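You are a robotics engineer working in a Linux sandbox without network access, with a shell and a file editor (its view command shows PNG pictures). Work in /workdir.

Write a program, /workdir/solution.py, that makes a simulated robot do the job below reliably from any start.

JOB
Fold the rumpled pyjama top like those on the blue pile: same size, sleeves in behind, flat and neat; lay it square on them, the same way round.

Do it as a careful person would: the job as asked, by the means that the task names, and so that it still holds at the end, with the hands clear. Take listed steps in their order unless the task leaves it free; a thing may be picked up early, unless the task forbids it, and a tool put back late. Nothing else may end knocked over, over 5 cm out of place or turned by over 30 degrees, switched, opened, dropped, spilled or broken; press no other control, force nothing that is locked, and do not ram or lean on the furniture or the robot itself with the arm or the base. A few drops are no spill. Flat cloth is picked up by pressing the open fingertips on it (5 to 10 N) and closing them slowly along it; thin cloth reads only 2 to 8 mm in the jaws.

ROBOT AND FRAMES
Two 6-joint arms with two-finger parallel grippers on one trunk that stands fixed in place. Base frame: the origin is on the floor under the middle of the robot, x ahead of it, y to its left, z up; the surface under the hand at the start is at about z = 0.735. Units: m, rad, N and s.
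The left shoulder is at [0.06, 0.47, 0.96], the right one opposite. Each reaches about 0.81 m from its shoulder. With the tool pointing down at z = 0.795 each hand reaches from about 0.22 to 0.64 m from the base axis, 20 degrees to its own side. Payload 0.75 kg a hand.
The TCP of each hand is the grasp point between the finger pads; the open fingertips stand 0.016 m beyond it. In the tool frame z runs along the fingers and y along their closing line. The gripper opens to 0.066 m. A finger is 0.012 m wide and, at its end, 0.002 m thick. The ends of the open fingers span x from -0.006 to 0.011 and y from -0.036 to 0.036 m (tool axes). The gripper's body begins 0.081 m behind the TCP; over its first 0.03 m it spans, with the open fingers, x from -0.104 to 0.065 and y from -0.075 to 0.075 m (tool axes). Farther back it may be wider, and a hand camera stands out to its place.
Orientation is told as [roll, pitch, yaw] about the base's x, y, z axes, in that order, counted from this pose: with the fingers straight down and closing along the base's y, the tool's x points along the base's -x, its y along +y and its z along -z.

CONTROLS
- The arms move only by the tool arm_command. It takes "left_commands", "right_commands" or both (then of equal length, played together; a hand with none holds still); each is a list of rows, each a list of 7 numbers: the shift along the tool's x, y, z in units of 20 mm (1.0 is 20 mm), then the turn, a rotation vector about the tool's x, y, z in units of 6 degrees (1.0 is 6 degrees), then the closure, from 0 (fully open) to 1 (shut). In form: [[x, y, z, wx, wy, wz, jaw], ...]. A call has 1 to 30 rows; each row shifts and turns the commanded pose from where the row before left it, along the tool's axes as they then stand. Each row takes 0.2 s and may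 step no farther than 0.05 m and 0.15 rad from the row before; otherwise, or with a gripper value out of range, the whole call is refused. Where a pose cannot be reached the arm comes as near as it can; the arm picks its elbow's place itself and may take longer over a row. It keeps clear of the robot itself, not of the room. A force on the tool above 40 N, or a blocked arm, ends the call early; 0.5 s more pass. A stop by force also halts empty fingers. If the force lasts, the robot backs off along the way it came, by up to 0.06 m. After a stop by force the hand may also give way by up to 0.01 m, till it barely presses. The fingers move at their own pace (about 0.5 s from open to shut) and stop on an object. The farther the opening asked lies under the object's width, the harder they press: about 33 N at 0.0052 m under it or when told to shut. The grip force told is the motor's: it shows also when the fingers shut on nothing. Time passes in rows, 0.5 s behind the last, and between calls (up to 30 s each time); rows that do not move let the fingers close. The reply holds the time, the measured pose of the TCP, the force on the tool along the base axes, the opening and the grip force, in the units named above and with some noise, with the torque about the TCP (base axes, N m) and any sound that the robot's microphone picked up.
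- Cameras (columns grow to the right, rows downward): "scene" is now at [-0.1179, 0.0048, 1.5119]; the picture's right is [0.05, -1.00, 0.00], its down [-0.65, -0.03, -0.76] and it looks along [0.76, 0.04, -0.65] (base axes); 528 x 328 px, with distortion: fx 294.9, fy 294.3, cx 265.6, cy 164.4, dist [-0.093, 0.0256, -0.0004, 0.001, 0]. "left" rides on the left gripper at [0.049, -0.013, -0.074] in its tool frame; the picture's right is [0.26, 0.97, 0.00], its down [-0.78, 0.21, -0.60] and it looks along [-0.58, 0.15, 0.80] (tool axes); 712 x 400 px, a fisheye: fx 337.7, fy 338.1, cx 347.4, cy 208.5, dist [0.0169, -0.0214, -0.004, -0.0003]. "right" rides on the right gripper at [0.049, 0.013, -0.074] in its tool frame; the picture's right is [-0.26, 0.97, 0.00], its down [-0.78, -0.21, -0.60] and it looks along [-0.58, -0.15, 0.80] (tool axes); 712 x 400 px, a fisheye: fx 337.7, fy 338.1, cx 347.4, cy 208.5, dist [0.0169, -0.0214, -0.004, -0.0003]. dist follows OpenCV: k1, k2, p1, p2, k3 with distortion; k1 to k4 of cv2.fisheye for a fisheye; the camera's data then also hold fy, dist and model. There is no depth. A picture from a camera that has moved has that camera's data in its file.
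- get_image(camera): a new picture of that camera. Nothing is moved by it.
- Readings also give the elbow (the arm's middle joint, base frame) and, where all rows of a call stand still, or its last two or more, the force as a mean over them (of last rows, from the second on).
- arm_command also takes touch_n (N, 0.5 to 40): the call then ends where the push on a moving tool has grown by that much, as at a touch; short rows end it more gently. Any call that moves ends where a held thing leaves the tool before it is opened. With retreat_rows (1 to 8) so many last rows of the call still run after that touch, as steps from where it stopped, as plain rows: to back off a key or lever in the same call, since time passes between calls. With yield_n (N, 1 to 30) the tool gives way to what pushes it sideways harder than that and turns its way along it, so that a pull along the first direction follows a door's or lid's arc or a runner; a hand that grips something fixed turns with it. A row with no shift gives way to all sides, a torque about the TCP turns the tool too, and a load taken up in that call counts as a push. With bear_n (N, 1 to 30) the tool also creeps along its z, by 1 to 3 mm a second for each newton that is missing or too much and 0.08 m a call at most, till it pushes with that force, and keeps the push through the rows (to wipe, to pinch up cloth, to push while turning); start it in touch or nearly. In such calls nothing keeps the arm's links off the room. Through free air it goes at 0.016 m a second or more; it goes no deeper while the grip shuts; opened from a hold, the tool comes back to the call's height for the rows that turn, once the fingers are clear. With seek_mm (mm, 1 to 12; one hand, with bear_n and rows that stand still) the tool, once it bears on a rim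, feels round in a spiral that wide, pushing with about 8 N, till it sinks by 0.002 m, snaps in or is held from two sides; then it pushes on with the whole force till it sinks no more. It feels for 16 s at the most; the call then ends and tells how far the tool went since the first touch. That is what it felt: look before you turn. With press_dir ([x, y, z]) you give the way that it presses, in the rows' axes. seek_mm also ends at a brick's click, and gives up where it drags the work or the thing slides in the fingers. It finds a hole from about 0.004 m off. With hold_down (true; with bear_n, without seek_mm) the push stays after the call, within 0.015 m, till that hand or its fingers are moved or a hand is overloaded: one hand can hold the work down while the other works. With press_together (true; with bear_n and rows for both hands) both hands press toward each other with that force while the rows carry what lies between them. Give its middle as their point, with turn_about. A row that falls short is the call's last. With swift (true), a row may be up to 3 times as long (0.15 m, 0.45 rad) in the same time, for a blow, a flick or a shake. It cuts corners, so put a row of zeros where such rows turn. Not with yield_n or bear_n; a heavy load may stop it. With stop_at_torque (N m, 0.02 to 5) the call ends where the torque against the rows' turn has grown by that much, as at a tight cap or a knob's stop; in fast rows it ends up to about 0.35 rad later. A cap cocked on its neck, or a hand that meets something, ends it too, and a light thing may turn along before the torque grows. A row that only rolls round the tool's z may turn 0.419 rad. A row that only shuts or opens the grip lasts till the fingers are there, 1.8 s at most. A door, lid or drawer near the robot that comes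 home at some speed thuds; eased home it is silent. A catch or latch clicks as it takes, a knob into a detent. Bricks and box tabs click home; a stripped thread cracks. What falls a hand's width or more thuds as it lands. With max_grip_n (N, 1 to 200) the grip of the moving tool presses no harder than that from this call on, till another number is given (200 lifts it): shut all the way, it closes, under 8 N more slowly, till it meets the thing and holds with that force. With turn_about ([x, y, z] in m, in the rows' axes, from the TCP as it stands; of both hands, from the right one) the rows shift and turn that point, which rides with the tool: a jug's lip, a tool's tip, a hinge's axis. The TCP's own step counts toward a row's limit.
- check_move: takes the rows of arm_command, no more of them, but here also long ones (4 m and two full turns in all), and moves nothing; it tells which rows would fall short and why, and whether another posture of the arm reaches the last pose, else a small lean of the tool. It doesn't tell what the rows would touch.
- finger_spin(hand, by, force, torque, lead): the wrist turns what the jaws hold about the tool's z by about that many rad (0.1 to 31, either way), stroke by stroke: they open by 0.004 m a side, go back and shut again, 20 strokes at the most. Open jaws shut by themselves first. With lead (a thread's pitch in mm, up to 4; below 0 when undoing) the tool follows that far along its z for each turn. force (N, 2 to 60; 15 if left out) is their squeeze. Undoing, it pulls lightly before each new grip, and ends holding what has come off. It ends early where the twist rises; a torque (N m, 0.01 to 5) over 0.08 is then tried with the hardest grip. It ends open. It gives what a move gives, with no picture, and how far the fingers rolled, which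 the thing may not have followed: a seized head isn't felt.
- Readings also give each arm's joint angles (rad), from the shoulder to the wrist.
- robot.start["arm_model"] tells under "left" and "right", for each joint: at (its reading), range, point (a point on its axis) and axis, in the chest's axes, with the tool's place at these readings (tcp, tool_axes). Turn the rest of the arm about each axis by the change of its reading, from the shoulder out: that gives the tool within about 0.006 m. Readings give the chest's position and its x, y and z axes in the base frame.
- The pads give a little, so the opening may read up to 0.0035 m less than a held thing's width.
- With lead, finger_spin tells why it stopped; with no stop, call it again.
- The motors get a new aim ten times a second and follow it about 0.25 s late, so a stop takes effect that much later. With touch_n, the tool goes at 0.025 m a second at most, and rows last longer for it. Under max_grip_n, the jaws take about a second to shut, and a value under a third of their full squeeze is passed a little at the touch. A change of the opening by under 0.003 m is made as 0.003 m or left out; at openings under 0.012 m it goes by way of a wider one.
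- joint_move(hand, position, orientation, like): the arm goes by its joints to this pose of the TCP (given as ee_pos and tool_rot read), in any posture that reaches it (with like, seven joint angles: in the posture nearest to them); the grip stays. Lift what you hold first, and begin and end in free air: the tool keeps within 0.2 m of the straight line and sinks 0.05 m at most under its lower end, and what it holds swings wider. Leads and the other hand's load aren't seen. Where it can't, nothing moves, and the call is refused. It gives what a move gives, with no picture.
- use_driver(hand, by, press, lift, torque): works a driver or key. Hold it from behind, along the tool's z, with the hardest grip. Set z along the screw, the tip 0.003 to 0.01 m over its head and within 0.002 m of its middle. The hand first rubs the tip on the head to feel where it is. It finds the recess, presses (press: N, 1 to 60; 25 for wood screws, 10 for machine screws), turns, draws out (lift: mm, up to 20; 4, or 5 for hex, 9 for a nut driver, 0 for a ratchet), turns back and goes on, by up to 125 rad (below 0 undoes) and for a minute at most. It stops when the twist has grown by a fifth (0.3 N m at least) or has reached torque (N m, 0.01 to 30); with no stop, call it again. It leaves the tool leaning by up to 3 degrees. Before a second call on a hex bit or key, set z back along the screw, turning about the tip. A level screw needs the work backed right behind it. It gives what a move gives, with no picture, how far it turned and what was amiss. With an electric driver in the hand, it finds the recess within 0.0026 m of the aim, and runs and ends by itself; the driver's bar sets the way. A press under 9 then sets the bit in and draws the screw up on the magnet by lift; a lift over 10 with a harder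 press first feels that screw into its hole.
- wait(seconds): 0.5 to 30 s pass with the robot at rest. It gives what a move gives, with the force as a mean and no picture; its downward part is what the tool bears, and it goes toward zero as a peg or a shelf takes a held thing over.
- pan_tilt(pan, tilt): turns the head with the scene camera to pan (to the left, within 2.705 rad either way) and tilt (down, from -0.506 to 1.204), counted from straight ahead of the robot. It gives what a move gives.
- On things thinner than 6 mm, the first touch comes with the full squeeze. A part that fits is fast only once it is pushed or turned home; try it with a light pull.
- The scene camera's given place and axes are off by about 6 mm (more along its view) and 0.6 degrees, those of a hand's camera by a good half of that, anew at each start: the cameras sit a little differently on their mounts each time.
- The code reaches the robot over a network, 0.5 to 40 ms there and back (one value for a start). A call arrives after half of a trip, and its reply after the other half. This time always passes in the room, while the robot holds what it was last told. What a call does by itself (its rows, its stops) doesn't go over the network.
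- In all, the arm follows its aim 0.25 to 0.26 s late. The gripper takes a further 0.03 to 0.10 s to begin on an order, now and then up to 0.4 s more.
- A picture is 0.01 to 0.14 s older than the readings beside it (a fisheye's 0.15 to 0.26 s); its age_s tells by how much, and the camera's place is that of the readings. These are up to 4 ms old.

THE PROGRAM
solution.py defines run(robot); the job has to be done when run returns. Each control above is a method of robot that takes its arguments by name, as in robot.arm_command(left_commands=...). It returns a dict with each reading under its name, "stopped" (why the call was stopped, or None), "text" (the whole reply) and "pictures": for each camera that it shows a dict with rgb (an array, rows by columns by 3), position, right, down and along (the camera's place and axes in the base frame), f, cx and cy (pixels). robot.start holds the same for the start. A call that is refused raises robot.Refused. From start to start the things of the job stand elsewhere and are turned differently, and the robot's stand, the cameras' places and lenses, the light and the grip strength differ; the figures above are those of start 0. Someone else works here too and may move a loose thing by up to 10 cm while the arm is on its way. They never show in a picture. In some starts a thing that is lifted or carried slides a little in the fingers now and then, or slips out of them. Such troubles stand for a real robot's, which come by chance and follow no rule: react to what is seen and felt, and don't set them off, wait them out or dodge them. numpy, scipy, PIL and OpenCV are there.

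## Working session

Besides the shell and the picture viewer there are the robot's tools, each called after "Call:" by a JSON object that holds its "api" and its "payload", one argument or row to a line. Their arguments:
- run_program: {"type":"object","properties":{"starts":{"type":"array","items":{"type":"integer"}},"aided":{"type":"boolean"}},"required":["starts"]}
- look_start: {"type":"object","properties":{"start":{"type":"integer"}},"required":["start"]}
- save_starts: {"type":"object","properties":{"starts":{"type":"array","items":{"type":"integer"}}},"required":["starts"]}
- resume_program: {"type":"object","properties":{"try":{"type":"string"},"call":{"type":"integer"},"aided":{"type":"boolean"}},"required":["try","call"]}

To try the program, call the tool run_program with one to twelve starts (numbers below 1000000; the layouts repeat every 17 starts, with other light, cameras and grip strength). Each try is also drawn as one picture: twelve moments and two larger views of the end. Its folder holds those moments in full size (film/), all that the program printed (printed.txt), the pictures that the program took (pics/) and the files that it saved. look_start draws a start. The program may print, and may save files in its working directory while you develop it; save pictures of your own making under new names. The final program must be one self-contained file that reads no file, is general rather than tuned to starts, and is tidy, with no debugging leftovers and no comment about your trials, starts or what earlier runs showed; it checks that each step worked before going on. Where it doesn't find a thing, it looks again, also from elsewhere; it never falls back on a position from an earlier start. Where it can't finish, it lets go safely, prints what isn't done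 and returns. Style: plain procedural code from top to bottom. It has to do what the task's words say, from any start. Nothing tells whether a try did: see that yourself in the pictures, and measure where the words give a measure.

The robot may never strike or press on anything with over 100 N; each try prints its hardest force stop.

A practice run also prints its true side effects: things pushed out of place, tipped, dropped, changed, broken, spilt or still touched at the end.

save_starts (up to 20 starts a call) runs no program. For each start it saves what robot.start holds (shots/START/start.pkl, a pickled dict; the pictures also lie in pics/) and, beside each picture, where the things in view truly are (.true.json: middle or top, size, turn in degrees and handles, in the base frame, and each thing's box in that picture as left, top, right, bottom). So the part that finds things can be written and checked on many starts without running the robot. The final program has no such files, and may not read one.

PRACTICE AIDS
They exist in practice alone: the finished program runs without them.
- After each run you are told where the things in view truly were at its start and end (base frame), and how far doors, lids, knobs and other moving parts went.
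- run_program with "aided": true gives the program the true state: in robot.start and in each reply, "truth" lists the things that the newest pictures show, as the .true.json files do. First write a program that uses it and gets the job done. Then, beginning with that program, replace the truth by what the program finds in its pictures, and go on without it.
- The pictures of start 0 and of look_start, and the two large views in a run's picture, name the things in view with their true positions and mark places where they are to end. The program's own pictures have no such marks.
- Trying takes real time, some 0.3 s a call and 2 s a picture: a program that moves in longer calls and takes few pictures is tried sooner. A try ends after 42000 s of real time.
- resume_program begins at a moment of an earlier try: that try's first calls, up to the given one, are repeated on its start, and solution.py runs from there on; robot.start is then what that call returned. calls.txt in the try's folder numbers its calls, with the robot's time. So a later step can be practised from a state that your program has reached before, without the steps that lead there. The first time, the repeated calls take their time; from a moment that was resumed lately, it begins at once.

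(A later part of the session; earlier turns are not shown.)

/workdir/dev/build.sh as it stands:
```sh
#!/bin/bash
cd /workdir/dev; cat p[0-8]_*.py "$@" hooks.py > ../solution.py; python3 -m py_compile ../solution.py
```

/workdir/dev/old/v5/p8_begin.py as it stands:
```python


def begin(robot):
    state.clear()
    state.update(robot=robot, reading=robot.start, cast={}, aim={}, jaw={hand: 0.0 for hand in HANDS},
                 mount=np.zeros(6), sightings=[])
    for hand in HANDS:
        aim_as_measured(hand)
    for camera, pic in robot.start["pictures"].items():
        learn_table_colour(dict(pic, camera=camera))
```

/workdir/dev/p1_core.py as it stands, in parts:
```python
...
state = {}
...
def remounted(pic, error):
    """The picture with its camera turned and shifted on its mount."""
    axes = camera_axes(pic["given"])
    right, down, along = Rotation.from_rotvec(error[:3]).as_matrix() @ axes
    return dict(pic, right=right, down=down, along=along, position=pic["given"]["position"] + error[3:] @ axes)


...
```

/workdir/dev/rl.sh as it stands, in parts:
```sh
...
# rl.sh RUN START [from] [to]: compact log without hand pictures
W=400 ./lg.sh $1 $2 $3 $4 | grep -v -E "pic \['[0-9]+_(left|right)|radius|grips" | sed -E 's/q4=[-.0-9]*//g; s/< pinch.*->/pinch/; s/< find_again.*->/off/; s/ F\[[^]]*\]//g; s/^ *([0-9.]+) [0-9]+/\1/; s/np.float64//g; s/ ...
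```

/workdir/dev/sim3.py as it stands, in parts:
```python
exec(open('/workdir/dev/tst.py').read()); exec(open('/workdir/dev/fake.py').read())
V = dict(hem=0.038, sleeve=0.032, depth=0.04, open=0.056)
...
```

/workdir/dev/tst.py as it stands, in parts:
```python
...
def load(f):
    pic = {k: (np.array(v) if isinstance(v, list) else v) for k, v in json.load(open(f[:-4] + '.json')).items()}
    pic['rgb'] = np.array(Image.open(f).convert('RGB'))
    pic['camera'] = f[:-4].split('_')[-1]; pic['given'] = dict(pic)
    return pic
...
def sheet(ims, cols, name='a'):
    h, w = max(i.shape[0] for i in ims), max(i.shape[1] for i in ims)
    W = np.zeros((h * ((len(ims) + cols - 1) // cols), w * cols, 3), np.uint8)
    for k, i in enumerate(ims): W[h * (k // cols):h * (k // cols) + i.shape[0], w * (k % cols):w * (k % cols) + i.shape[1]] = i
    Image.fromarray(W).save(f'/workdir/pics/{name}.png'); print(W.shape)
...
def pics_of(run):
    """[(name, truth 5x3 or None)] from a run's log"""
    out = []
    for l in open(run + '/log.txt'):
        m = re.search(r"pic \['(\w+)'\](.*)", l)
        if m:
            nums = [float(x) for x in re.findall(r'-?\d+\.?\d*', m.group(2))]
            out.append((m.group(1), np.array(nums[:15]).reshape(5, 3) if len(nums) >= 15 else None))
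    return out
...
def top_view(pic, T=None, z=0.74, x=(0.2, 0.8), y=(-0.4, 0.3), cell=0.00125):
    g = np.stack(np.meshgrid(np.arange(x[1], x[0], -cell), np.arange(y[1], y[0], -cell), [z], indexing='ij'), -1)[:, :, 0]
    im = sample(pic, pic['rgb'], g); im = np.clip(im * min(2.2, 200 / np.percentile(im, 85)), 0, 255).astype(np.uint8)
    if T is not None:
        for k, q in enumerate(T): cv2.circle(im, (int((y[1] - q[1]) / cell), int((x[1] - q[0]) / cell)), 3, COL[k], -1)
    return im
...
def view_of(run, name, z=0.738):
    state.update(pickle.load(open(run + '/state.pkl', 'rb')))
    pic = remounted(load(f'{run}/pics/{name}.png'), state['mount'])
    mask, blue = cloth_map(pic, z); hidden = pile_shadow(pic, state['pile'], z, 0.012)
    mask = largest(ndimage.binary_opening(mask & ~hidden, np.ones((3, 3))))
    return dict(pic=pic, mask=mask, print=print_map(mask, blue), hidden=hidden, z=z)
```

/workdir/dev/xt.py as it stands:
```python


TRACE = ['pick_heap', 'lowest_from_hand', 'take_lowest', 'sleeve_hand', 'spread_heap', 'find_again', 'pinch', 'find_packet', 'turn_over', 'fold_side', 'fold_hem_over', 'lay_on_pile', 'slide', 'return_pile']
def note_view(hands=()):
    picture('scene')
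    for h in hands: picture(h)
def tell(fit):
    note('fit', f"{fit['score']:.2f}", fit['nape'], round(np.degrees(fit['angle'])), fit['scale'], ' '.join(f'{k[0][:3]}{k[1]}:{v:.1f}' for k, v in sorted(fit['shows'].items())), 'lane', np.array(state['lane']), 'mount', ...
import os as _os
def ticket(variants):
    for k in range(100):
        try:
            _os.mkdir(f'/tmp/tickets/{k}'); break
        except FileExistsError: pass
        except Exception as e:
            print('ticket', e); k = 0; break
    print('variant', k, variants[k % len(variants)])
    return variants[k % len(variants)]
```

```bash
cd /workdir/dev; echo "V = dict(attempts=3, time=130)" > xv.py; ./build.sh xt.py xv.py
```

```text
(no output)
```

Call:
{"api": "run_program", "payload": {
  "starts": [0,2,4,5,7,13],
  "aided": true
}}

```text
start 0: the program ran to its end; ended at 279 s after 198 calls; force stops 1, the hardest at 41 N; side effects: none; picture: runs/028_start0/film.png
truly, at the start (base frame, m): rumpled pyjama top middle [0.494, 0.036, 0.757], its own corners (two of the hem, then the upper outer ends) [[0.439, 0.031, 0.738], [0.5, 0.04, 0.737], [0.504, -0.034, 0.736], [0.492, 0.159, 0.737]], the middle of its top edge [0.549, 0.053, 0.737], 22% lying open; folded pyjama top middle [0.391, 0.321, 0.766], turned -93.0 degrees; folded pyjama top middle [0.401, 0.321, 0.745], turned -95.0 degrees; slatted drainer middle [0.32, -0.355, 0.744], turned 0.0 degrees
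truly, at the end (base frame, m): rumpled pyjama top middle [0.427, -0.127, 0.764], its own corners (two of the hem, then the upper outer ends) [[0.408, -0.128, 0.809], [0.397, -0.007, 0.737], [0.369, -0.074, 0.747], [0.41, -0.085, 0.749]], the middle of its top edge [0.423, -0.063, 0.808], 19% lying open; pink soap middle [0.32, -0.47, 0.747], turned 0.0 degrees; soap dish middle [0.32, -0.595, 0.75], turned 0.0 degrees; slatted drainer middle [0.32, -0.355, 0.744], turned 0.0 degrees; folded pyjama top middle [0.393, 0.318, 0.766], turned -93.0 degrees; soap lid middle [0.32, -0.72, 0.759], turned 0.0 degrees; folded pyjama top middle [0.403, 0.318, 0.745], turned -96.0 degrees
Not done: the top does not lie neatly folded on the pile.

start 2: the program ran to its end; ended at 196 s after 152 calls; force stops 0; side effects: none; picture: runs/028_start2/film.png
truly, at the start (base frame, m): rumpled pyjama top middle [0.485, 0.059, 0.757], its own corners (two of the hem, then the upper outer ends) [[0.438, 0.03, 0.738], [0.488, 0.065, 0.737], [0.525, 0.002, 0.736], [0.427, 0.168, 0.737]], the middle of its top edge [0.526, 0.1, 0.737], 22% lying open; slatted drainer middle [0.32, -0.355, 0.744], turned 0.0 degrees; folded pyjama top middle [0.451, 0.435, 0.766], turned -120.0 degrees; pink soap middle [0.32, -0.47, 0.747], turned 0.0 degrees; folded pyjama top middle [0.459, 0.438, 0.745], turned -123.0 degrees
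truly, at the end (base frame, m): rumpled pyjama top middle [0.385, 0.02, 0.761], its own corners (two of the hem, then the upper outer ends) [[0.397, -0.017, 0.757], [0.43, -0.044, 0.736], [0.432, 0.006, 0.736], [0.315, -0.033, 0.736]], the middle of its top edge [0.363, 0.004, 0.737], 20% lying open; pink soap middle [0.32, -0.47, 0.747], turned 0.0 degrees; soap dish middle [0.32, -0.595, 0.75], turned 0.0 degrees; slatted drainer middle [0.32, -0.355, 0.744], turned 0.0 degrees; folded pyjama top middle [0.451, 0.435, 0.766], turned -120.0 degrees; soap lid middle [0.32, -0.72, 0.759], turned 0.0 degrees; folded pyjama top middle [0.459, 0.438, 0.745], turned -123.0 degrees
Not done: the top does not lie neatly folded on the pile.

start 4: the program ran to its end; ended at 226 s after 155 calls; force stops 1, the hardest at 40 N; side effects: none; picture: runs/028_start4/film.png
truly, at the start (base frame, m): rumpled pyjama top middle [0.501, 0.026, 0.757], its own corners (two of the hem, then the upper outer ends) [[0.445, 0.025, 0.738], [0.507, 0.03, 0.737], [0.506, -0.044, 0.736], [0.506, 0.149, 0.737]], the middle of its top edge [0.557, 0.04, 0.737], 22% lying open; slatted drainer middle [0.37, -0.305, 0.744], turned 0.0 degrees; folded pyjama top middle [0.461, 0.381, 0.766], turned -104.0 degrees; folded pyjama top middle [0.471, 0.38, 0.745], turned -107.0 degrees; pink soap middle [0.37, -0.42, 0.747], turned 0.0 degrees
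truly, at the end (base frame, m): rumpled pyjama top middle [0.441, 0.374, 0.791], its own corners (two of the hem, then the upper outer ends) [[0.569, 0.4, 0.799], [0.529, 0.32, 0.792], [0.482, 0.361, 0.787], [0.425, 0.334, 0.792]], the middle of its top edge [0.531, 0.351, 0.796], 26% lying open; soap dish middle [0.37, -0.545, 0.75], turned 0.0 degrees; pink soap middle [0.37, -0.42, 0.747], turned 0.0 degrees; soap lid middle [0.37, -0.67, 0.759], turned 0.0 degrees; slatted drainer middle [0.37, -0.305, 0.744], turned 0.0 degrees; folded pyjama top middle [0.465, 0.363, 0.766], turned -109.0 degrees; folded pyjama top middle [0.474, 0.366, 0.745], turned -112.0 degrees
Not done: the pile is not seen back in its place.

start 5: the program ran to its end; ended at 232 s after 195 calls; force stops 0; side effects: none; picture: runs/028_start5/film.png
truly, at the start (base frame, m): rumpled pyjama top middle [0.477, 0.055, 0.757], its own corners (two of the hem, then the upper outer ends) [[0.44, 0.014, 0.738], [0.478, 0.062, 0.737], [0.531, 0.012, 0.736], [0.39, 0.143, 0.737]], the middle of its top edge [0.505, 0.106, 0.737], 22% lying open; folded pyjama top middle [0.475, 0.272, 0.766], turned -67.0 degrees; folded pyjama top middle [0.482, 0.28, 0.745], turned -70.0 degrees; slatted drainer middle [0.32, -0.355, 0.744], turned 0.0 degrees
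truly, at the end (base frame, m): rumpled pyjama top middle [0.379, -0.059, 0.765], its own corners (two of the hem, then the upper outer ends) [[0.442, -0.163, 0.74], [0.446, -0.091, 0.737], [0.39, -0.063, 0.736], [0.429, 0.004, 0.736]], the middle of its top edge [0.337, 0.001, 0.737], 18% lying open; pink soap middle [0.32, -0.47, 0.747], turned 0.0 degrees; soap dish middle [0.32, -0.595, 0.75], turned 0.0 degrees; slatted drainer middle [0.32, -0.355, 0.744], turned 0.0 degrees; soap lid middle [0.32, -0.72, 0.759], turned 0.0 degrees; folded pyjama top middle [0.475, 0.272, 0.766], turned -67.0 degrees; folded pyjama top middle [0.482, 0.28, 0.745], turned -70.0 degrees
Not done: the top does not lie neatly folded on the pile.

start 7: the program ran to its end; ended at 139 s after 114 calls; force stops 0; side effects: none; picture: runs/028_start7/film.png
truly, at the start (base frame, m): rumpled pyjama top middle [0.516, 0.121, 0.757], its own corners (two of the hem, then the upper outer ends) [[0.462, 0.107, 0.738], [0.521, 0.126, 0.737], [0.537, 0.054, 0.736], [0.494, 0.242, 0.737]], the middle of its top edge [0.567, 0.147, 0.737], 22% lying open; slatted drainer middle [0.37, -0.305, 0.744], turned 0.0 degrees; pink soap middle [0.37, -0.42, 0.747], turned 0.0 degrees
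truly, at the end (base frame, m): rumpled pyjama top middle [0.446, 0.052, 0.761], its own corners (two of the hem, then the upper outer ends) [[0.53, 0.012, 0.737], [0.524, 0.177, 0.737], [0.486, 0.067, 0.736], [0.364, -0.01, 0.736]], the middle of its top edge [0.467, -0.013, 0.739], 24% lying open; soap dish middle [0.37, -0.545, 0.75], turned 0.0 degrees; pink soap middle [0.37, -0.42, 0.747], turned 0.0 degrees; soap lid middle [0.37, -0.67, 0.759], turned 0.0 degrees; slatted drainer middle [0.37, -0.305, 0.744], turned 0.0 degrees; folded pyjama top middle [0.552, 0.409, 0.766], turned -83.0 degrees; folded pyjama top middle [0.564, 0.418, 0.745], turned -86.0 degrees
Not done: the top does not lie neatly folded on the pile.

start 13: the program ran to its end; ended at 144 s after 108 calls; force stops 0; side effects: none; picture: runs/028_start13/film.png
truly, at the start (base frame, m): rumpled pyjama top middle [0.511, -0.015, 0.757], its own corners (two of the hem, then the upper outer ends) [[0.463, -0.043, 0.738], [0.514, -0.009, 0.737], [0.55, -0.073, 0.736], [0.455, 0.095, 0.737]], the middle of its top edge [0.553, 0.025, 0.737], 22% lying open; slatted drainer middle [0.32, -0.355, 0.744], turned 0.0 degrees; folded pyjama top middle [0.583, 0.31, 0.766], turned -58.0 degrees; folded pyjama top middle [0.588, 0.315, 0.745], turned -60.0 degrees; pink soap middle [0.32, -0.47, 0.747], turned 0.0 degrees
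truly, at the end (base frame, m): rumpled pyjama top middle [0.386, -0.079, 0.74], its own corners (two of the hem, then the upper outer ends) [[0.503, 0.143, 0.737], [0.31, 0.147, 0.744], [0.406, -0.184, 0.746], [0.592, -0.178, 0.736]], the middle of its top edge [0.355, -0.276, 0.737], 76% lying open; pink soap middle [0.32, -0.47, 0.747], turned 0.0 degrees; soap dish middle [0.32, -0.595, 0.75], turned 0.0 degrees; slatted drainer middle [0.32, -0.355, 0.744], turned 0.0 degrees; soap lid middle [0.32, -0.72, 0.759], turned 0.0 degrees
Not done: the top does not lie neatly folded on the pile.
```

```bash
cd /workdir/dev; cat > ev.sh <<'E'
#!/bin/bash
# ev.sh RUN [START...] : events only
r=$(printf %03d $1); shift; ds="$@"; [ -z "$ds" ] && ds=$(ls -d /workdir/runs/${r}_start* | sed 's/.*start//')
for s in $ds; do echo "== $s"; grep -E "< (take_lowest|sleeve_hand|spread_heap|pinch|find_packet|turn_over|fold_|lay_on|slide|return_pile)| fit |ready|widths|square|hanging|!!|Trace|Error|bare|drawn" /workdir/runs/${r}_start$s/log.txt | sed -E 's/^ *([0-9]+)\.[0-9] +[0-9]+/\1/; s/< (\w+) .*-> /\1=/; s/ lane.*//; s/ (hem|nec|sho|sid|sle)-?1:1.0//g; s/#[0-9]+ [0-9]+ .*!!/!!/; s/\[ */[/g; s/  */ /g; s/True/T/g; s/False/F/g; s/np.float64//g; s/take_lowest/tl/; s/\{left.*//' | grep -v -E "pinch=T|(turn_over|fold_side|fold_hem_over|slide|lay_on_pile|spread_heap)=T|sleeve_hand" | cut -c1-${W:-130} | tr '\n' '|'; echo; done
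E
chmod +x ev.sh; ./ev.sh 28
```

```text
== 0
50 tl=None|58 spread_heap=F|100 tl=0.248|115 tl=0.428|118 hanging 0.38095238095238093 [0.455 -0.186] 315.37609215786546|125 !! stopped in row 2 (right hand): the force on the tool passed its limit at 41 N (the readings are from after the stop) (hand |130 fit 0.50 [0.409 -0.233] -67 [1.011 1.048] hem-1:0.0 hem1:0.0 sid-1:0.0 sid1:0.8 sle-1:0.2|130 ready F up F|148 !! right hand out of reach, approached as far as the arm can: row 17 (row 17: the arm would meet the robot's body; short by 0.|155 fit 0.77 [0.358 -0.226] -95 [1.016 0.972] hem-1:0.7 nec-1:0.9 sid-1:0.5|155 ready F up T|172 !! left hand out of reach, approached as far as the arm can: row 17 (row 17: the arm would meet the robot's body; short by 0.0|179 fit 0.95 [0.365 -0.252] -92 [1.015 1.002]|179 ready T up F|197 fit 0.96 [0.401 -0.245] -86 [0.992 1.007] hem1:0.9 nec1:0.9|197 widths [0.192 0.187 0.188 0.185 0.179]|211 drawn [0.006 0.111] {'left': array([0.478, -0.072]), 'right': array([0.345, -0.091])}|220 find_packet={centre:[0.418 -0.067], angle:-1.815, size:[0.222 0.197], fill:0.959}|225 bare 0 1844|233 find_packet={centre:[0.4 -0.142], angle:3.019, size:[0.235 0.189], fill:0.970}|236 bare 15 1809|245 find_packet={centre:[0.4 -0.142], angle:3.019, size:[0.235 0.19 ], fill:0.970}|252 !! right hand out of reach, approached as far as the arm can: row 5 (row 5: joint 6 at its end (1 is at the shoulder); short b|263 lay_on_pile=F|267 find_packet={centre:[0.425 -0.127], angle:2.443, size:[0.214 0.166], fill:0.823}|271 bare 0 1779|279 return_pile=T|
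== 13
24 tl=0.273|41 tl=0.432|43 hanging 0.2619047619047619 [0.428 -0.162] 314.42358412803355|61 tl=0.431|63 hanging 0.38095238095238093 [0.463 -0.143] 322.4487369033523|74 fit 0.40 [0.453 -0.243] -62 [1.014 0.976] hem-1:0.0 hem1:0.1 nec-1:0.7 sho-1:0.8 sid-1:0.0 sid1:0.8 sle-1:0.4 sle1:0.8|74 ready F up F|100 fit 0.74 [0.362 -0.263] -97 [1.009 1.003] sid-1:0.4 sle1:0.8|100 ready F up T|116 !! left hand out of reach, approached as far as the arm can: row 17 (row 17: the arm would meet the robot's body; short by 0.0|121 fit 0.77 [0.364 -0.273] -93 [1.015 1.012] sid-1:0.6 sle1:0.8|121 ready F up F|137 !! left hand out of reach, approached as far as the arm can: row 17 (row 17: the arm would meet the robot's body; short by 0.0|143 fit 0.78 [0.36 -0.276] -89 [1. 1.012] hem-1:0.9 sid1:0.0 sle1:0.9|143 return_pile=T|
== 2
33 tl=0.217|49 tl=0.402|51 hanging 0.4380952380952381 [0.46 -0.187] 315.3185483851577|62 fit 0.50 [0.453 -0.183] -62 [1.018 1.015] hem-1:0.0 hem1:0.0 sid-1:0.0 sid1:0.8 sle-1:0.3|62 ready F up F|87 fit 0.62 [0.379 -0.2 ] -93 [1.018 0.955] hem-1:0.0 hem1:0.3 sid-1:0.4|87 ready F up T|103 !! left hand out of reach, approached as far as the arm can: row 17 (row 17: the arm would meet the robot's body; short by 0.0|109 fit 0.75 [0.376 -0.229] -91 [1.019 0.99 ] sid1:0.0 sle1:0.9|145 tl=0.314|183 tl=None|191 spread_heap=F|196 return_pile=T|
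== 4
24 tl=0.254|41 tl=0.452|44 hanging 0.32857142857142857 [0.422 -0.194] 306.6694013394141|55 fit 0.62 [0.518 -0.209] -64 [1.009 0.964] hem-1:0.0 hem1:0.4 nec-1:0.9 sid-1:0.1 sle-1:0.8|55 ready F up F|79 fit 0.85 [0.427 -0.236] -90 [1.018 0.98 ] sho-1:0.8|79 ready T up T|102 fit 0.93 [0.443 -0.256] -86 [1.007 0.998] sid1:0.9|102 ready T up F|123 fit 0.79 [0.434 -0.243] -88 [0.994 0.987] hem1:0.8 nec-1:0.7 sid1:0.7|123 widths [0.199 0.188 0.186 0.178 0.168]|136 !! left hand out of reach, approached as far as the arm can: row 13 (row 13: the arm would meet the other arm; short by 0.02 m|136 drawn [0.012 0.12 ] {'left': array([0.507, -0.055]), 'right': array([0.383, -0.069])}|140 !! stopped in row 1 (right hand): the force on the tool passed its limit at 40 N (the readings are from after the stop) (hand |141 !! stopped in row 2 (right hand): the arm was blocked (hand on the other arm); the commanded pose is now the measured one|145 find_packet={centre:[0.447 -0.021], angle:-1.411, size:[0.204 0.187], fill:0.978}|150 bare 0 1968|159 find_packet={centre:[0.462 -0.141], angle:3.159, size:[0.215 0.192], fill:0.986}|162 bare 0 1999|171 find_packet={centre:[0.462 -0.141], angle:3.159, size:[0.215 0.192], fill:0.986}|197 square [0.364 0.121] [0.37 0.105] 0.0|200 bare 7 1595|210 bare 302 1637|212 slide=F|216 bare 292 1662|218 slide=F|222 bare 292 1708|223 slide=F|225 return_pile=F|
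== 5
25 tl=0.248|51 tl=0.441|54 hanging 0.30952380952380953 [0.467 -0.177] 315.0139447365044|59 !! right hand out of reach, approached as far as the arm can: row 21 (row 21: the arm would meet the robot's body; short by 0.0|65 fit 0.57 [0.45 -0.319] -63 [1.017 1.015] hem-1:0.0 hem1:0.0 sid-1:0.1 sid1:0.9 sle-1:0.5|65 ready F up F|82 !! left hand out of reach, approached as far as the arm can: row 17 (row 17: the arm would meet the robot's body; short by 0.01|88 fit 0.78 [0.365 -0.294] -96 [1.01 0.984] sid-1:0.5|88 ready F up T|104 !! left hand out of reach, approached as far as the arm can: row 17 (row 17: the arm would meet the robot's body; short by 0.0|110 fit 0.81 [0.378 -0.283] -88 [1.018 1.005] sid1:0.1|148 tl=0.305|163 tl=0.363|177 tl=0.389|180 hanging 0.24761904761904763 [0.433 0.157] 87.75346501124238|219 tl=None|227 spread_heap=F|231 return_pile=T|
== 7
24 tl=0.225|65 tl=None|72 spread_heap=F|98 tl=0.315|118 tl=0.462|121 hanging 0.3476190476190476 [0.442 0.091] 38.92526133739123|134 spread_heap=F|139 return_pile=T|
```

```bash
cd /workdir/dev; cat > sv.py <<'E'
# sv.py RUN START[:from:to] ... : top views of all survey pictures (hands parked), with truth corners
exec(open('/workdir/dev/tst.py').read())
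ims=[]; r=int(sys.argv[1]); cell=float(os.environ.get('CELL',0.002)); X=eval(os.environ.get('X','(0.22,0.76)')); Y=eval(os.environ.get('Y','(-0.38,0.26)'))
for arg in sys.argv[2:]:
    s,*rng=arg.split(':'); a,b=(float(rng[0]),float(rng[1])) if rng else (0,1e9)
    run=f'/workdir/runs/{r:03d}_start{s}'; st=pickle.load(open(run+'/state.pkl','rb')); L=open(run+'/log.txt').read().split('\n')
    for i,l in enumerate(L[:-1]):
        m=re.search(r"^ *([\d.]+).*pic \['(\w+_scene)'\](.*)",l)
        if not m or not a<=float(m.group(1))<=b or not re.search(r'\d (pile \{|square)',L[i+1]): continue
        nums=[float(x) for x in re.findall(r'-?\d+\.?\d*',m.group(3).split('pile')[0])]
        im=top_view(remounted(load(f'{run}/pics/{m.group(2)}.png'),st['mount']),np.array(nums[:15]).reshape(5,3) if len(nums)>=15 else None,x=X,y=Y,cell=cell,z=float(os.environ.get('ZZ',0.74)))
        cv2.putText(im,f'{s} t{float(m.group(1)):.0f} #{m.group(2)[:3]}',(3,14),0,0.5,(255,0,0)); ims.append(im)
sheet(ims,int(os.environ.get('COLS',6)))
E
python3 sv.py 28 13:60:150 2:55:110 5:60:112 0:125:200 4:50:130
```

```text
(1080, 1920, 3)
```

View /workdir/pics/a.png

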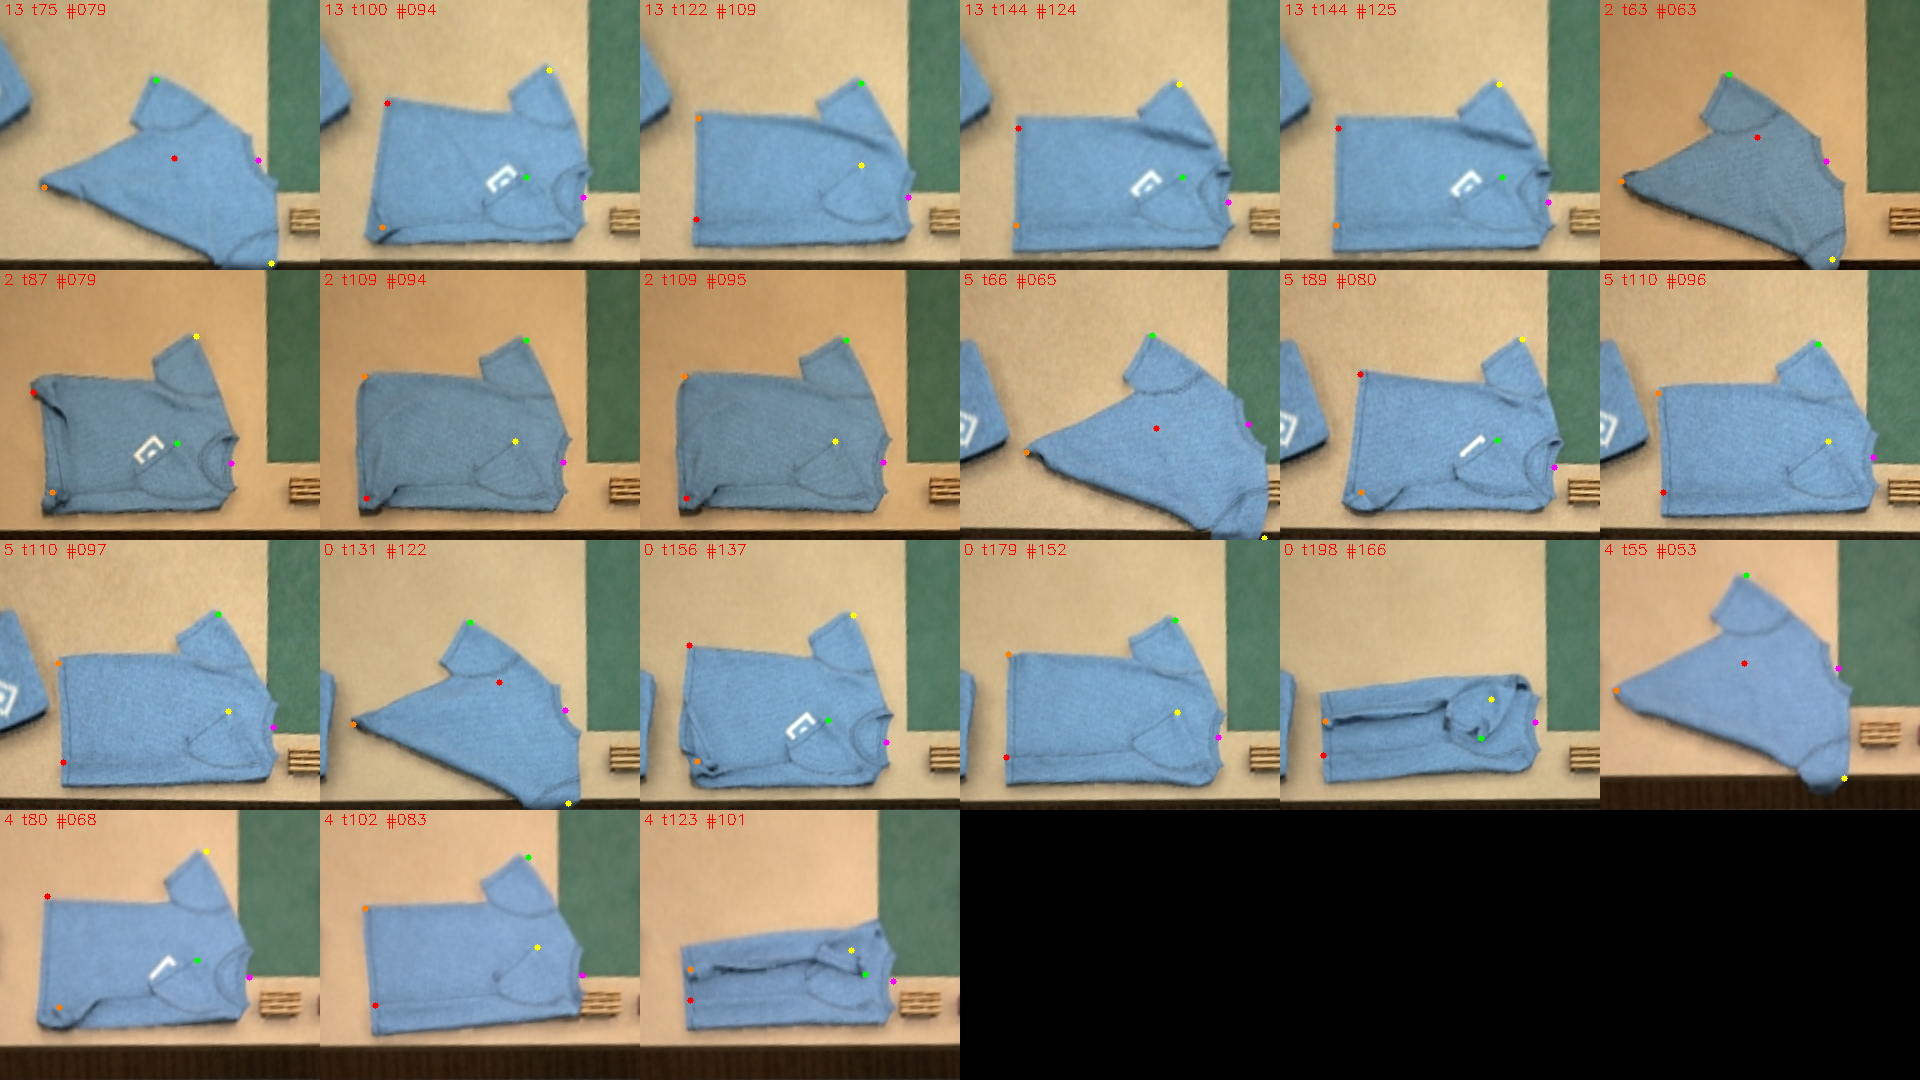

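```bash
cd /workdir/dev; for s in 13 5 0 4 2; do echo "== $s"; grep -A2 -E "< pinch" ../runs/028_start$s/log.txt | grep -E "#[0-9]+ [0-9]+ " | sed -E 's/^ *([0-9]+)\.[0-9] +[0-9]+ +#[0-9]+ [0-9]+/\1/; s/ e\[[^]]*\] F\[[^]]*\]//g; s/ q4=[-.0-9]*//g; s/[lr]\[[^]]*\]//g' | cut -c1-40 | tr '\n' '|'; echo; done; grep -h -E "!!" ../runs/028_start*/log.txt | sed -E 's/^ *([0-9]+)\.[0-9] +[0-9]+ +#[0-9]+/\1/; s/ q4=[-.0-9]*//g; s/out of reach, approached as far as the arm can//; s/\(the readings.*stop\)//; s/the commanded pose.*//; s/  */ /g; s/\[ /[/g; s/\. / /g' | cut -c1-250; python3 air.py 28 all | cut -c1-1500 | grep -E "start(0|7|2)" | sed 's/ low / /g'
```

```text
== 13
89   w4.8  w2.9|112   w3.7  w3.7|133   w3.6  w3.0|
== 5
78   w4.4  w3.7|100   w4.0  w2.9|
== 0
144   w4.5  w3.8|168   w4.2  w3.8|191   w2.9  w2.2|211   w3.5  w2.9|
== 4
68   w3.0  w2.8|91   w2.4  w3.0|115   w3.2  w2.0|116   w3.2  w1.8|136   w6.4  w4.4 !! left hand out of rea|
== 2
76   w5.4  w3.6|99   w4.2  w4.2|
125 3 l[0.386 0.189 0.782] e[18 1 -98.] F[-5 2 4.] w46.1 r[0.233 -0.279 0.799] e[35 0 -81.] F[-2 -1 10.] w41.9 !! stopped in row 2 (right hand): the force on the tool passed its limit at 41 N (hand on the robot's body); 
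148 17 l[0.284 0.138 0.774] e[11 -5 6.] F[3 -6 3.] w4.2 r[0.282 -0.189 0.778] e[9 -2 10.] F[1 4 4.] w3.8 !! right hand : row 17 (row 17: the arm would meet the robot's body; short by 0.01 m and 0.017 rad)
172 17 l[0.281 0.147 0.779] e[5 4 11.] F[2 -3 4.] w4.2 r[0.282 -0.217 0.776] e[5 1 8.] F[1 1 4.] w3.8 !! left hand : row 17 (row 17: the arm would meet the robot's body; short by 0.008 m and 0.017 rad)
252 12 l[0.303 -0.062 0.76 ] e[-5 -3 -12.] F[-12 27 13.] w60.5 r[0.292 -0.213 0.76 ] e[-0 -9 -10.] F[-7 -6 12.] w60.2 !! right hand : row 5 (row 5: joint 6 at its end (1 is at the shoulder); short by 0.0 m and 0.0 rad)
116 17 l[0.285 0.135 0.773] e[8 -5 5.] F[1 -3 5.] w3.7 r[0.286 -0.222 0.771] e[9 1 3.] F[1 1 4.] w3.6 !! left hand : row 17 (row 17: the arm would meet the robot's body; short by 0.003 m and 0.0 rad) right hand out of reach, approached as far as the 
137 17 l[0.282 0.134 0.777] e[5 -2 9.] F[2 -3 5.] w3.6 r[0.283 -0.228 0.776] e[6 4 8.] F[2 2 4.] w2.9 !! left hand : row 17 (row 17: the arm would meet the robot's body; short by 0.006 m and 0.017 rad) right hand out of reach, approached as far as th
103 17 l[0.286 0.142 0.772] e[7 -0 4.] F[0 -2 4.] w4.2 r[0.286 -0.182 0.772] e[7 9 4.] F[0 2 4.] w3.9 !! left hand : row 17 (row 17: the arm would meet the robot's body; short by 0.007 m and 0.017 rad) right hand out of reach, approached as far as th
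136 14 l[0.474 0.065 0.893] e[-2 40 2.] F[-3 11 -5.] w6.4 r[0.341 0.08 0.874] e[-15 32 -16.] F[-3 23 3.] w4.4 !! left hand : row 13 (row 13: the arm would meet the other arm; short by 0.02 m and 0.017 rad)
140 1 l[0.505 -0.052 0.758] e[-11 -20 17.] F[-13 27 -4.] w2.8 r[0.412 -0.11 0.774] e[-11 -10 4.] F[14 -17 8.] w4.4 !! stopped in row 1 (right hand): the force on the tool passed its limit at 40 N (hand on the other arm); 
141 5 l[0.502 -0.053 0.761] e[-4 39 2.] F[-4 6 1.] w15.6 r[0.41 -0.113 0.775] e[17 33 2.] F[-9 -10 1.] w16.4 !! stopped in row 2 (right hand): the arm was blocked (hand on the other arm); 
59 21 l[0.391 0.104 0.779] e[2 -1 -1.] F[5 -4 -2.] w1.8 r[0.221 -0.302 0.785] e[5 -8 5.] F[-6 -7 3.] w1.5 !! right hand : row 21 (row 21: the arm would meet the robot's body; short by 0.011 m and 0.035 rad)
82 17 l[0.284 0.092 0.777] e[11 -6 9.] F[2 -4 4.] w3.1 r[0.285 -0.251 0.776] e[13 6 8.] F[2 5 3.] w3.7 !! left hand : row 17 (row 17: the arm would meet the robot's body; short by 0.011 m and 0.017 rad) right hand out of reach, approached as far as t
104 17 l[0.282 0.113 0.774] e[4 1 6.] F[1 -3 4.] w4.0 r[0.282 -0.236 0.777] e[4 -2 9.] F[2 2 4.] w2.9 !! left hand : row 17 (row 17: the arm would meet the robot's body; short by 0.004 m and 0.0 rad) right hand out of reach, approached as far as the 
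028_start0 011 l:hemA58(w10) slvB282 nape132 | 013 l:hemA58(w10) slvB282 nape132 | 015 l:hemA58(w10) slvB282 nape132 | 025 l:hemA58(w10) slvB285 nape132 | 027 l:hemA58(w10) slvB285 nape132 | 029 l:hemA58(w10) slvB285 nape132 | 039 l:hemA58(w10) slvB286 nape131 | 041 l:hemA58(w10) slvB286 nape131 | 043 l:hemA58(w10) slvB286 nape131 | =>None | 068 l:hemB63(w7) slvB253 slvA100 | 070 l:hemB63(w7) slvB252 slvA99 | 072 l:hemB63(w7) slvB252 slvA99 | 082 l:hemB63(w7) slvB254 slvA98 | 084 l:hemB63(w7) slvB254 slvA98 | 086 l:hemB63(w7) slvB254 slvA98 | =>0.248 | 098 r:slvB24(w1) hemB445 slvA401 | 100 r:slvB24(w1) hemB445 slvA402 | 102 r:slvB24(w1) hemB445 slvA402 | 104 r:slvB24(w1) hemB445 slvA403 | =>0.428 | 114 l:hemB18(w2) r:slvB21(w1) slvA267 hemA192 | =>right | 131 l:hemB37(w4) r:nape102(w4) slvB365 hemA274 | 146 l:hemA52(w4) r:nape102(w4) slvA330 hemB266 | 160 l:hemB21(w3) r:slvA20(w2) nape34 slvB30 | 175 l:hemB56(w4) r:hemA18(w3) nape148 slvB143 | 178 l:slvB36(w4) r:hemA30(w3) nape33 slvB32
028_start2 011 l:hemB130(w7) slvB243 hemA199 | 013 l:hemB130(w7) slvB243 hemA199 | 015 l:hemB130(w7) slvB243 hemA198 | 024 l:hemB130(w7) slvB243 hemA191 | 026 l:hemB130(w7) slvB243 hemA191 | 028 l:hemB130(w7) slvB243 hemA191 | =>0.217 | 039 r:slvB45(w2) hemB425 slvA387 | 041 r:slvB45(w2) hemB423 slvA387 | 043 r:slvB45(w2) hemB423 slvA388 | 045 r:slvB45(w2) hemB422 slvA388 | =>0.402 | 055 l:hemB21(w2) r:slvB42(w2) slvA271 hemA188 | =>right | 072 l:hemB36(w5) r:nape105(w4) slvB372 hemA240 | 088 l:hemA32(w4) r:nape102(w4) slvA337 hemB280 | 110 l:slvB42(w4) hemB327 hemA326 | 112 l:slvB42(w4) hemB326 hemA325 | 114 l:slvB42(w4) hemB326 hemA325 | =>0.314 | 126 r:hemA19(w2) nape329 slvA301 | 128 r:hemA19(w2) nape330 slvA301 | 130 r:hemA19(w2) nape330 slvA301 | 140 r:hemA19(w2) nape330 slvA302 |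 142 r:hemA19(w2) nape330 slvA303 | 144 r:hemA19(w2) nape330 slvA303 | 154 r:hemA19(w2) nape328 slvA303 | 156 r:hemA19(w2) nape328 slvA303 | 158 r:hemA19(w2) nape328 slvA303 | =>None
028_start7 011 l:hemB99(w7) slvB247 hemA191 | 013 l:hemB99(w7) slvB247 hemA191 | 015 l:hemB99(w7) slvB247 hemA191 | =>0.225 | 026 r:slvB27(w3) hemB454 slvA423 | 028 r:slvB27(w3) hemB453 slvA424 | 030 r:slvB27(w3) hemB452 slvA424 | 040 r:slvB27(w3) hemB450 slvA424 | 042 r:slvB27(w3) hemB450 slvA424 | 044 r:slvB27(w3) hemB450 slvA424 | 054 r:slvB27(w3) hemB449 slvA424 | 056 r:slvB27(w3) hemB449 slvA424 | 058 r:slvB27(w3) hemB449 slvA424 | =>None | 083 l:nape31(w10) hemB331 hemA209 | 085 l:nape31(w10) hemB331 hemA209 | 087 l:nape31(w10) hemB331 hemA209 | =>0.315 | 100 r:hemB32(w2) slvB467 nape358 | 102 r:hemB31(w2) slvB465 nape361 | 104 r:hemB31(w2) slvB464 nape363 | 106 r:hemB31(w2) slvB463 nape364 | 108 r:hemB31(w2) slvB462 nape364 | =>0.462 | 118 l:slvB25(w1) r:hemB31(w2) slvA250 hemA178 | =>left
```

```bash
cd /workdir/dev; cat > air2.py <<'E'
# air2.py RUN : every air grasp: true lowest corner, estimates, TCP at closing
exec(open('/workdir/dev/tst.py').read())
F=lambda s: np.array([float(x) for x in re.findall(r'-?\d+\.?\d*',s)])
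mm=lambda v: 'None' if v is None else '('+' '.join(f'{x*1000:.0f}' for x in v)+')'
for run in sorted(glob.glob(f'/workdir/runs/{int(sys.argv[1]):03d}_start*')):
    if len(sys.argv)>2 and run.split('start')[-1] not in sys.argv[2:]: continue
    print('==',run.split('/')[-1]); est=[]; T=None; pics=[]
    for l in open(run+'/log.txt'):
        m=re.search(r"pic \['(\d+)_(\w+)'\](.*)",l)
        if m:
            n=F(m.group(3).split('pile')[0])
            if len(n)>=15: T=n[:15].reshape(5,3)
            if m.group(2)!='scene': pics.append(m.group(1))
        m=re.search(r'< lowest_from_hand \((\w+), \[[^\]]*\], \[([^\]]*)\].*-> (.*)',l)
        if m:
            hand=m.group(1)[0]
            if not est: est.append(F(m.group(2)))
            est.append(None if 'None' in m.group(3) else F(m.group(3))); low=T[T[:,2].argmin()]
        m=re.search(r'#\d+ 1  ([lr])\[([^\]]*)\] e.* w(-?[\d.]+)',l)
        if m and len(est)>=3 and m.group(1)==hand and float(m.group(3))<30:
            print(l.split()[0],hand,','.join(pics[-2:]),'true',mm(low),'est',*[mm(None if e is None else e-low) for e in est],'tcp',mm(F(m.group(2))-low),'w',m.group(3)); est=[]
E
python3 air2.py 28
```

```text
== 028_start0
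25.8 r 017,019 true (453 30 1118) est (-34 2 16) (11 5 1) (14 5 3) tcp (20 13 20) w 0.0
37.1 r 031,033 true (446 26 1115) est (-27 1 16) (10 3 2) (13 3 3) tcp (18 13 26) w 0.3
48.0 r 045,047 true (447 27 1114) est (-28 1 17) (9 3 2) (14 3 4) tcp (20 11 35) w 0.6
89.4 r 074,076 true (442 -3 1140) est (-22 -3 -2) (1 -4 -3) (3 -4 -2) tcp (12 2 17) w 0.6
100.0 r 088,090 true (439 -3 1138) est (-19 -7 -2) (0 -7 -2) (4 -7 -2) tcp (12 0 19) w 1.0
115.5 l 106,108 true (382 -116 1057) est (37 12 -48) (-3 20 4) (-6 20 4) tcp (-2 10 17) w 1.9
== 028_start13
24.6 r 017,019 true (424 -2 1108) est (2 12 0) (-21 11 -5) (-22 11 -3) tcp (-17 19 11) w 1.6
41.4 l 038,040 true (333 -44 1056) est (84 3 -79) (28 7 1) (11 8 1) tcp (16 1 22) w 1.8
61.1 r 063,065 true (375 -20 1049) est (43 14 -21) (-9 15 2) (-15 15 4) tcp (-12 21 27) w 2.2
== 028_start2
24.1 r 017,019 true (432 -9 1157) est (-13 2 10) (14 2 7) (15 2 9) tcp (20 7 35) w 0.3
33.7 r 030,032 true (429 -12 1157) est (-10 -1 9) (8 -2 8) (12 -2 9) tcp (20 2 42) w 1.8
49.0 l 047,049 true (385 -132 1079) est (32 0 -33) (13 5 13) (4 7 9) tcp (7 -2 22) w 1.5
145.2 r 116,118 true (500 39 1052) est (-75 28 -36) (-64 29 6) (-71 28 8) tcp (-65 37 18) w 2.1
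158.8 l 132,134 true (438 -65 1169) est (-16 -2 -53) (78 -13 6) (67 -12 11) tcp (73 -19 39) w 0.0
170.1 l 146,148 true (420 -56 1163) est (1 -12 -48) (56 -19 12) (95 -24 22) tcp (103 -35 35) w 0.0
181.2 l 160,162 true (426 -61 1164) est (-5 -10 -49) (49 -17 11) (101 -24 20) tcp (99 -22 50) w 0.0
== 028_start4
24.9 r 017,019 true (436 15 1117) est (-15 10 8) (-15 10 16) (-17 10 9) tcp (-11 18 24) w 1.0
41.5 l 038,040 true (367 -35 1039) est (52 -4 -43) (-12 1 -4) (-12 1 -3) tcp (-10 -8 19) w 1.6
== 028_start5
25.0 r 017,019 true (398 0 1120) est (22 2 -24) (-4 1 20) (-13 1 15) tcp (-9 11 33) w 1.5
39.5 l 035,037 true (406 -131 1042) est (13 -10 -14) (21 -12 -1) (21 -12 2) tcp (29 -20 11) w 0.0
51.5 l 049,051 true (404 -126 1043) est (15 -4 -11) (15 -4 1) (12 -3 2) tcp (17 -11 19) w 1.8
148.0 l 118,120 true (500 -102 1095) est (-77 80 -5) (-61 79 -9) (-57 79 -14) tcp (-51 71 0) w 2.2
163.0 r 136,138 true (467 83 1115) est (-40 -98 -37) (-63 -97 8) (-72 -97 3) tcp (-64 -89 18) w 3.5
177.5 l 154,156 true (356 -67 1089) est (71 3 -67) (22 9 -1) (11 10 0) tcp (15 1 13) w 1.1
196.1 r 175,177 true (432 68 1047) est (-6 -13 -79) None None tcp (-1 -4 -55) w 0.0
206.8 r 188,190 true (421 46 1044) est (5 5 -89) None None tcp (9 11 -61) w 0.0
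217.4 r 201,203 true (419 46 1044) est (7 4 -88) None None tcp (10 11 -52) w 0.0
== 028_start7
24.4 r 017,019 true (425 6 1150) est (-8 7 14) (-27 6 5) (-28 6 3) tcp (-23 16 26) w 2.9
38.2 l 032,034 true (437 -81 1047) est (-17 -17 34) (69 -33 -59) None tcp (75 -38 -47) w 0.0
50.0 l 046,048 true (439 -80 1049) est (-19 -32 31) (95 -56 -70) None tcp (93 -51 -50) w 0.0
62.3 l 060,062 true (439 -81 1050) est (-19 -33 30) (105 -60 -73) None tcp (96 -48 -40) w 0.0
98.5 r 089,091 true (370 66 1051) est (55 12 -40) (-26 0 4) (-26 0 8) tcp (-21 9 28) w 2.3
118.8 l 110,112 true (342 -51 1038) est (74 -14 -61) (39 -10 -25) (40 -10 -17) tcp (44 -18 3) w 1.4
```

```bash
cd /workdir/dev; Z=380 COLS=5 H=150 C="(0.75,0.0)" python3 two.py 28:0:15,17,19,33,76 28:7:30,32,34,110,112 28:5:173,175,177,35,37 28:2:130,132,134,17,19
```

```text
(944, 1900, 3)
```

View /workdir/pics/a.png

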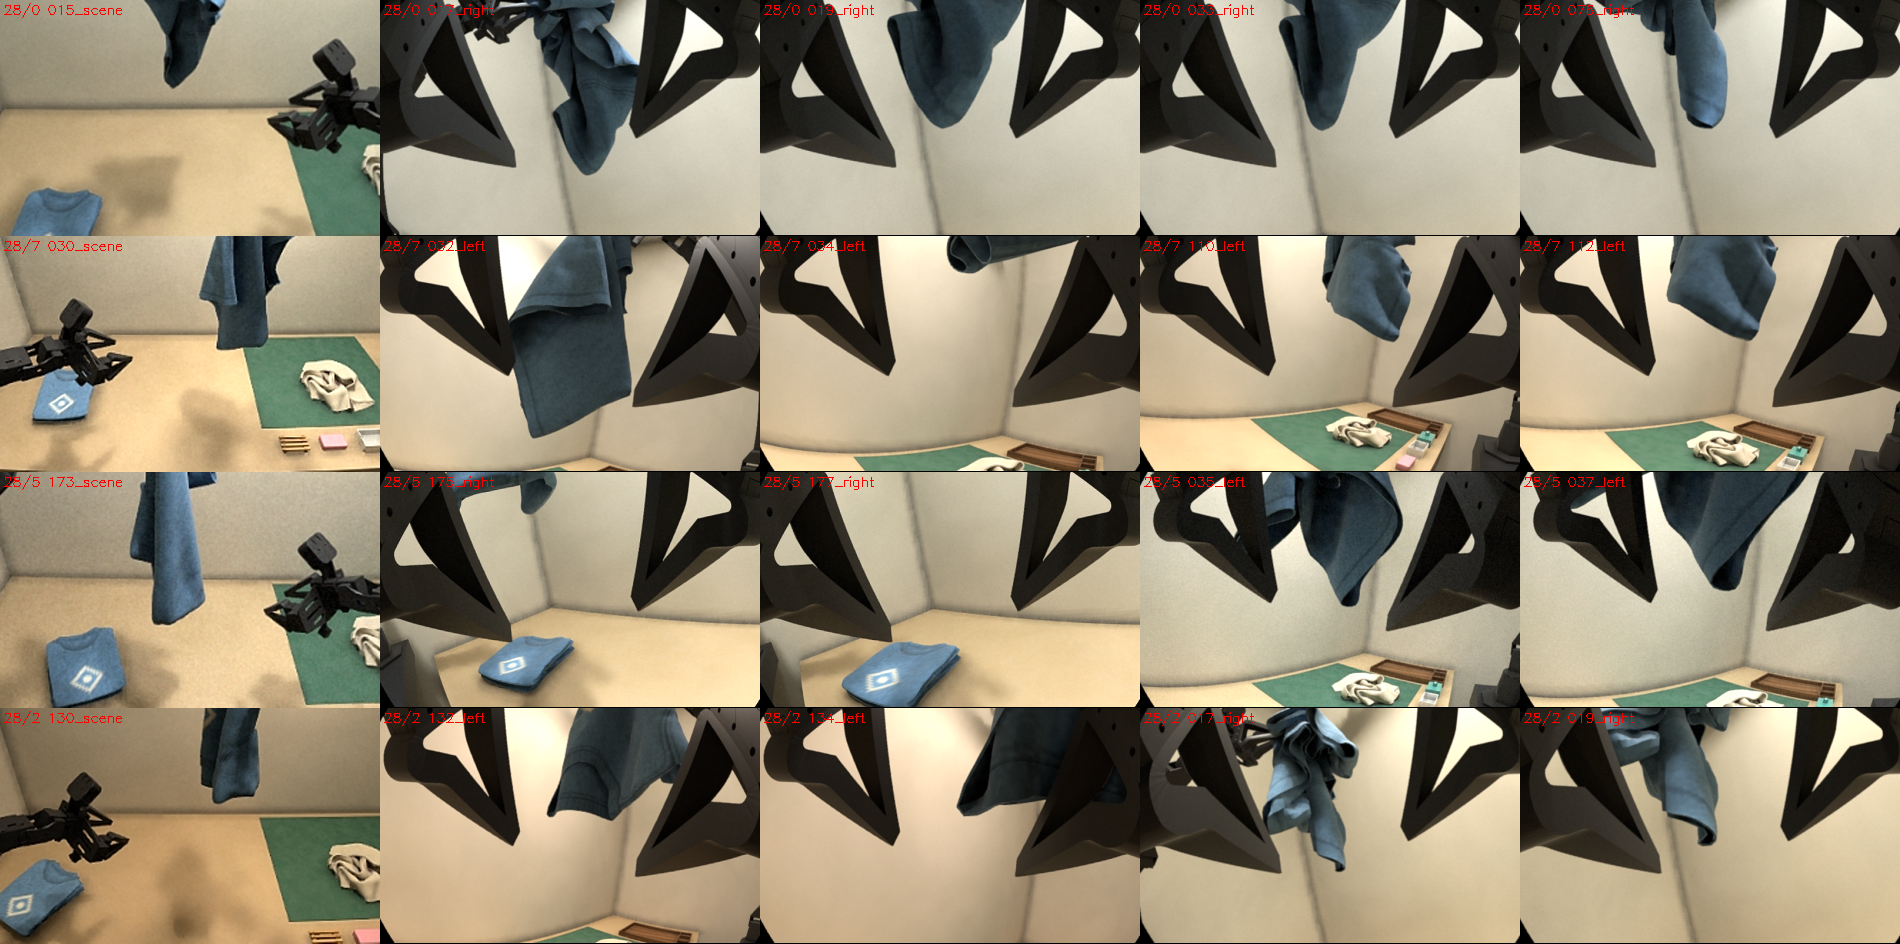

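```bash
cd /workdir/dev
CELL=0.0013 X="(0.24,0.64)" Y="(-0.3,0.5)" COLS=3 ZZ=0.76 python3 sv.py 28 4:140:211 0:215:246
```

```text
(924, 1848, 3)
```

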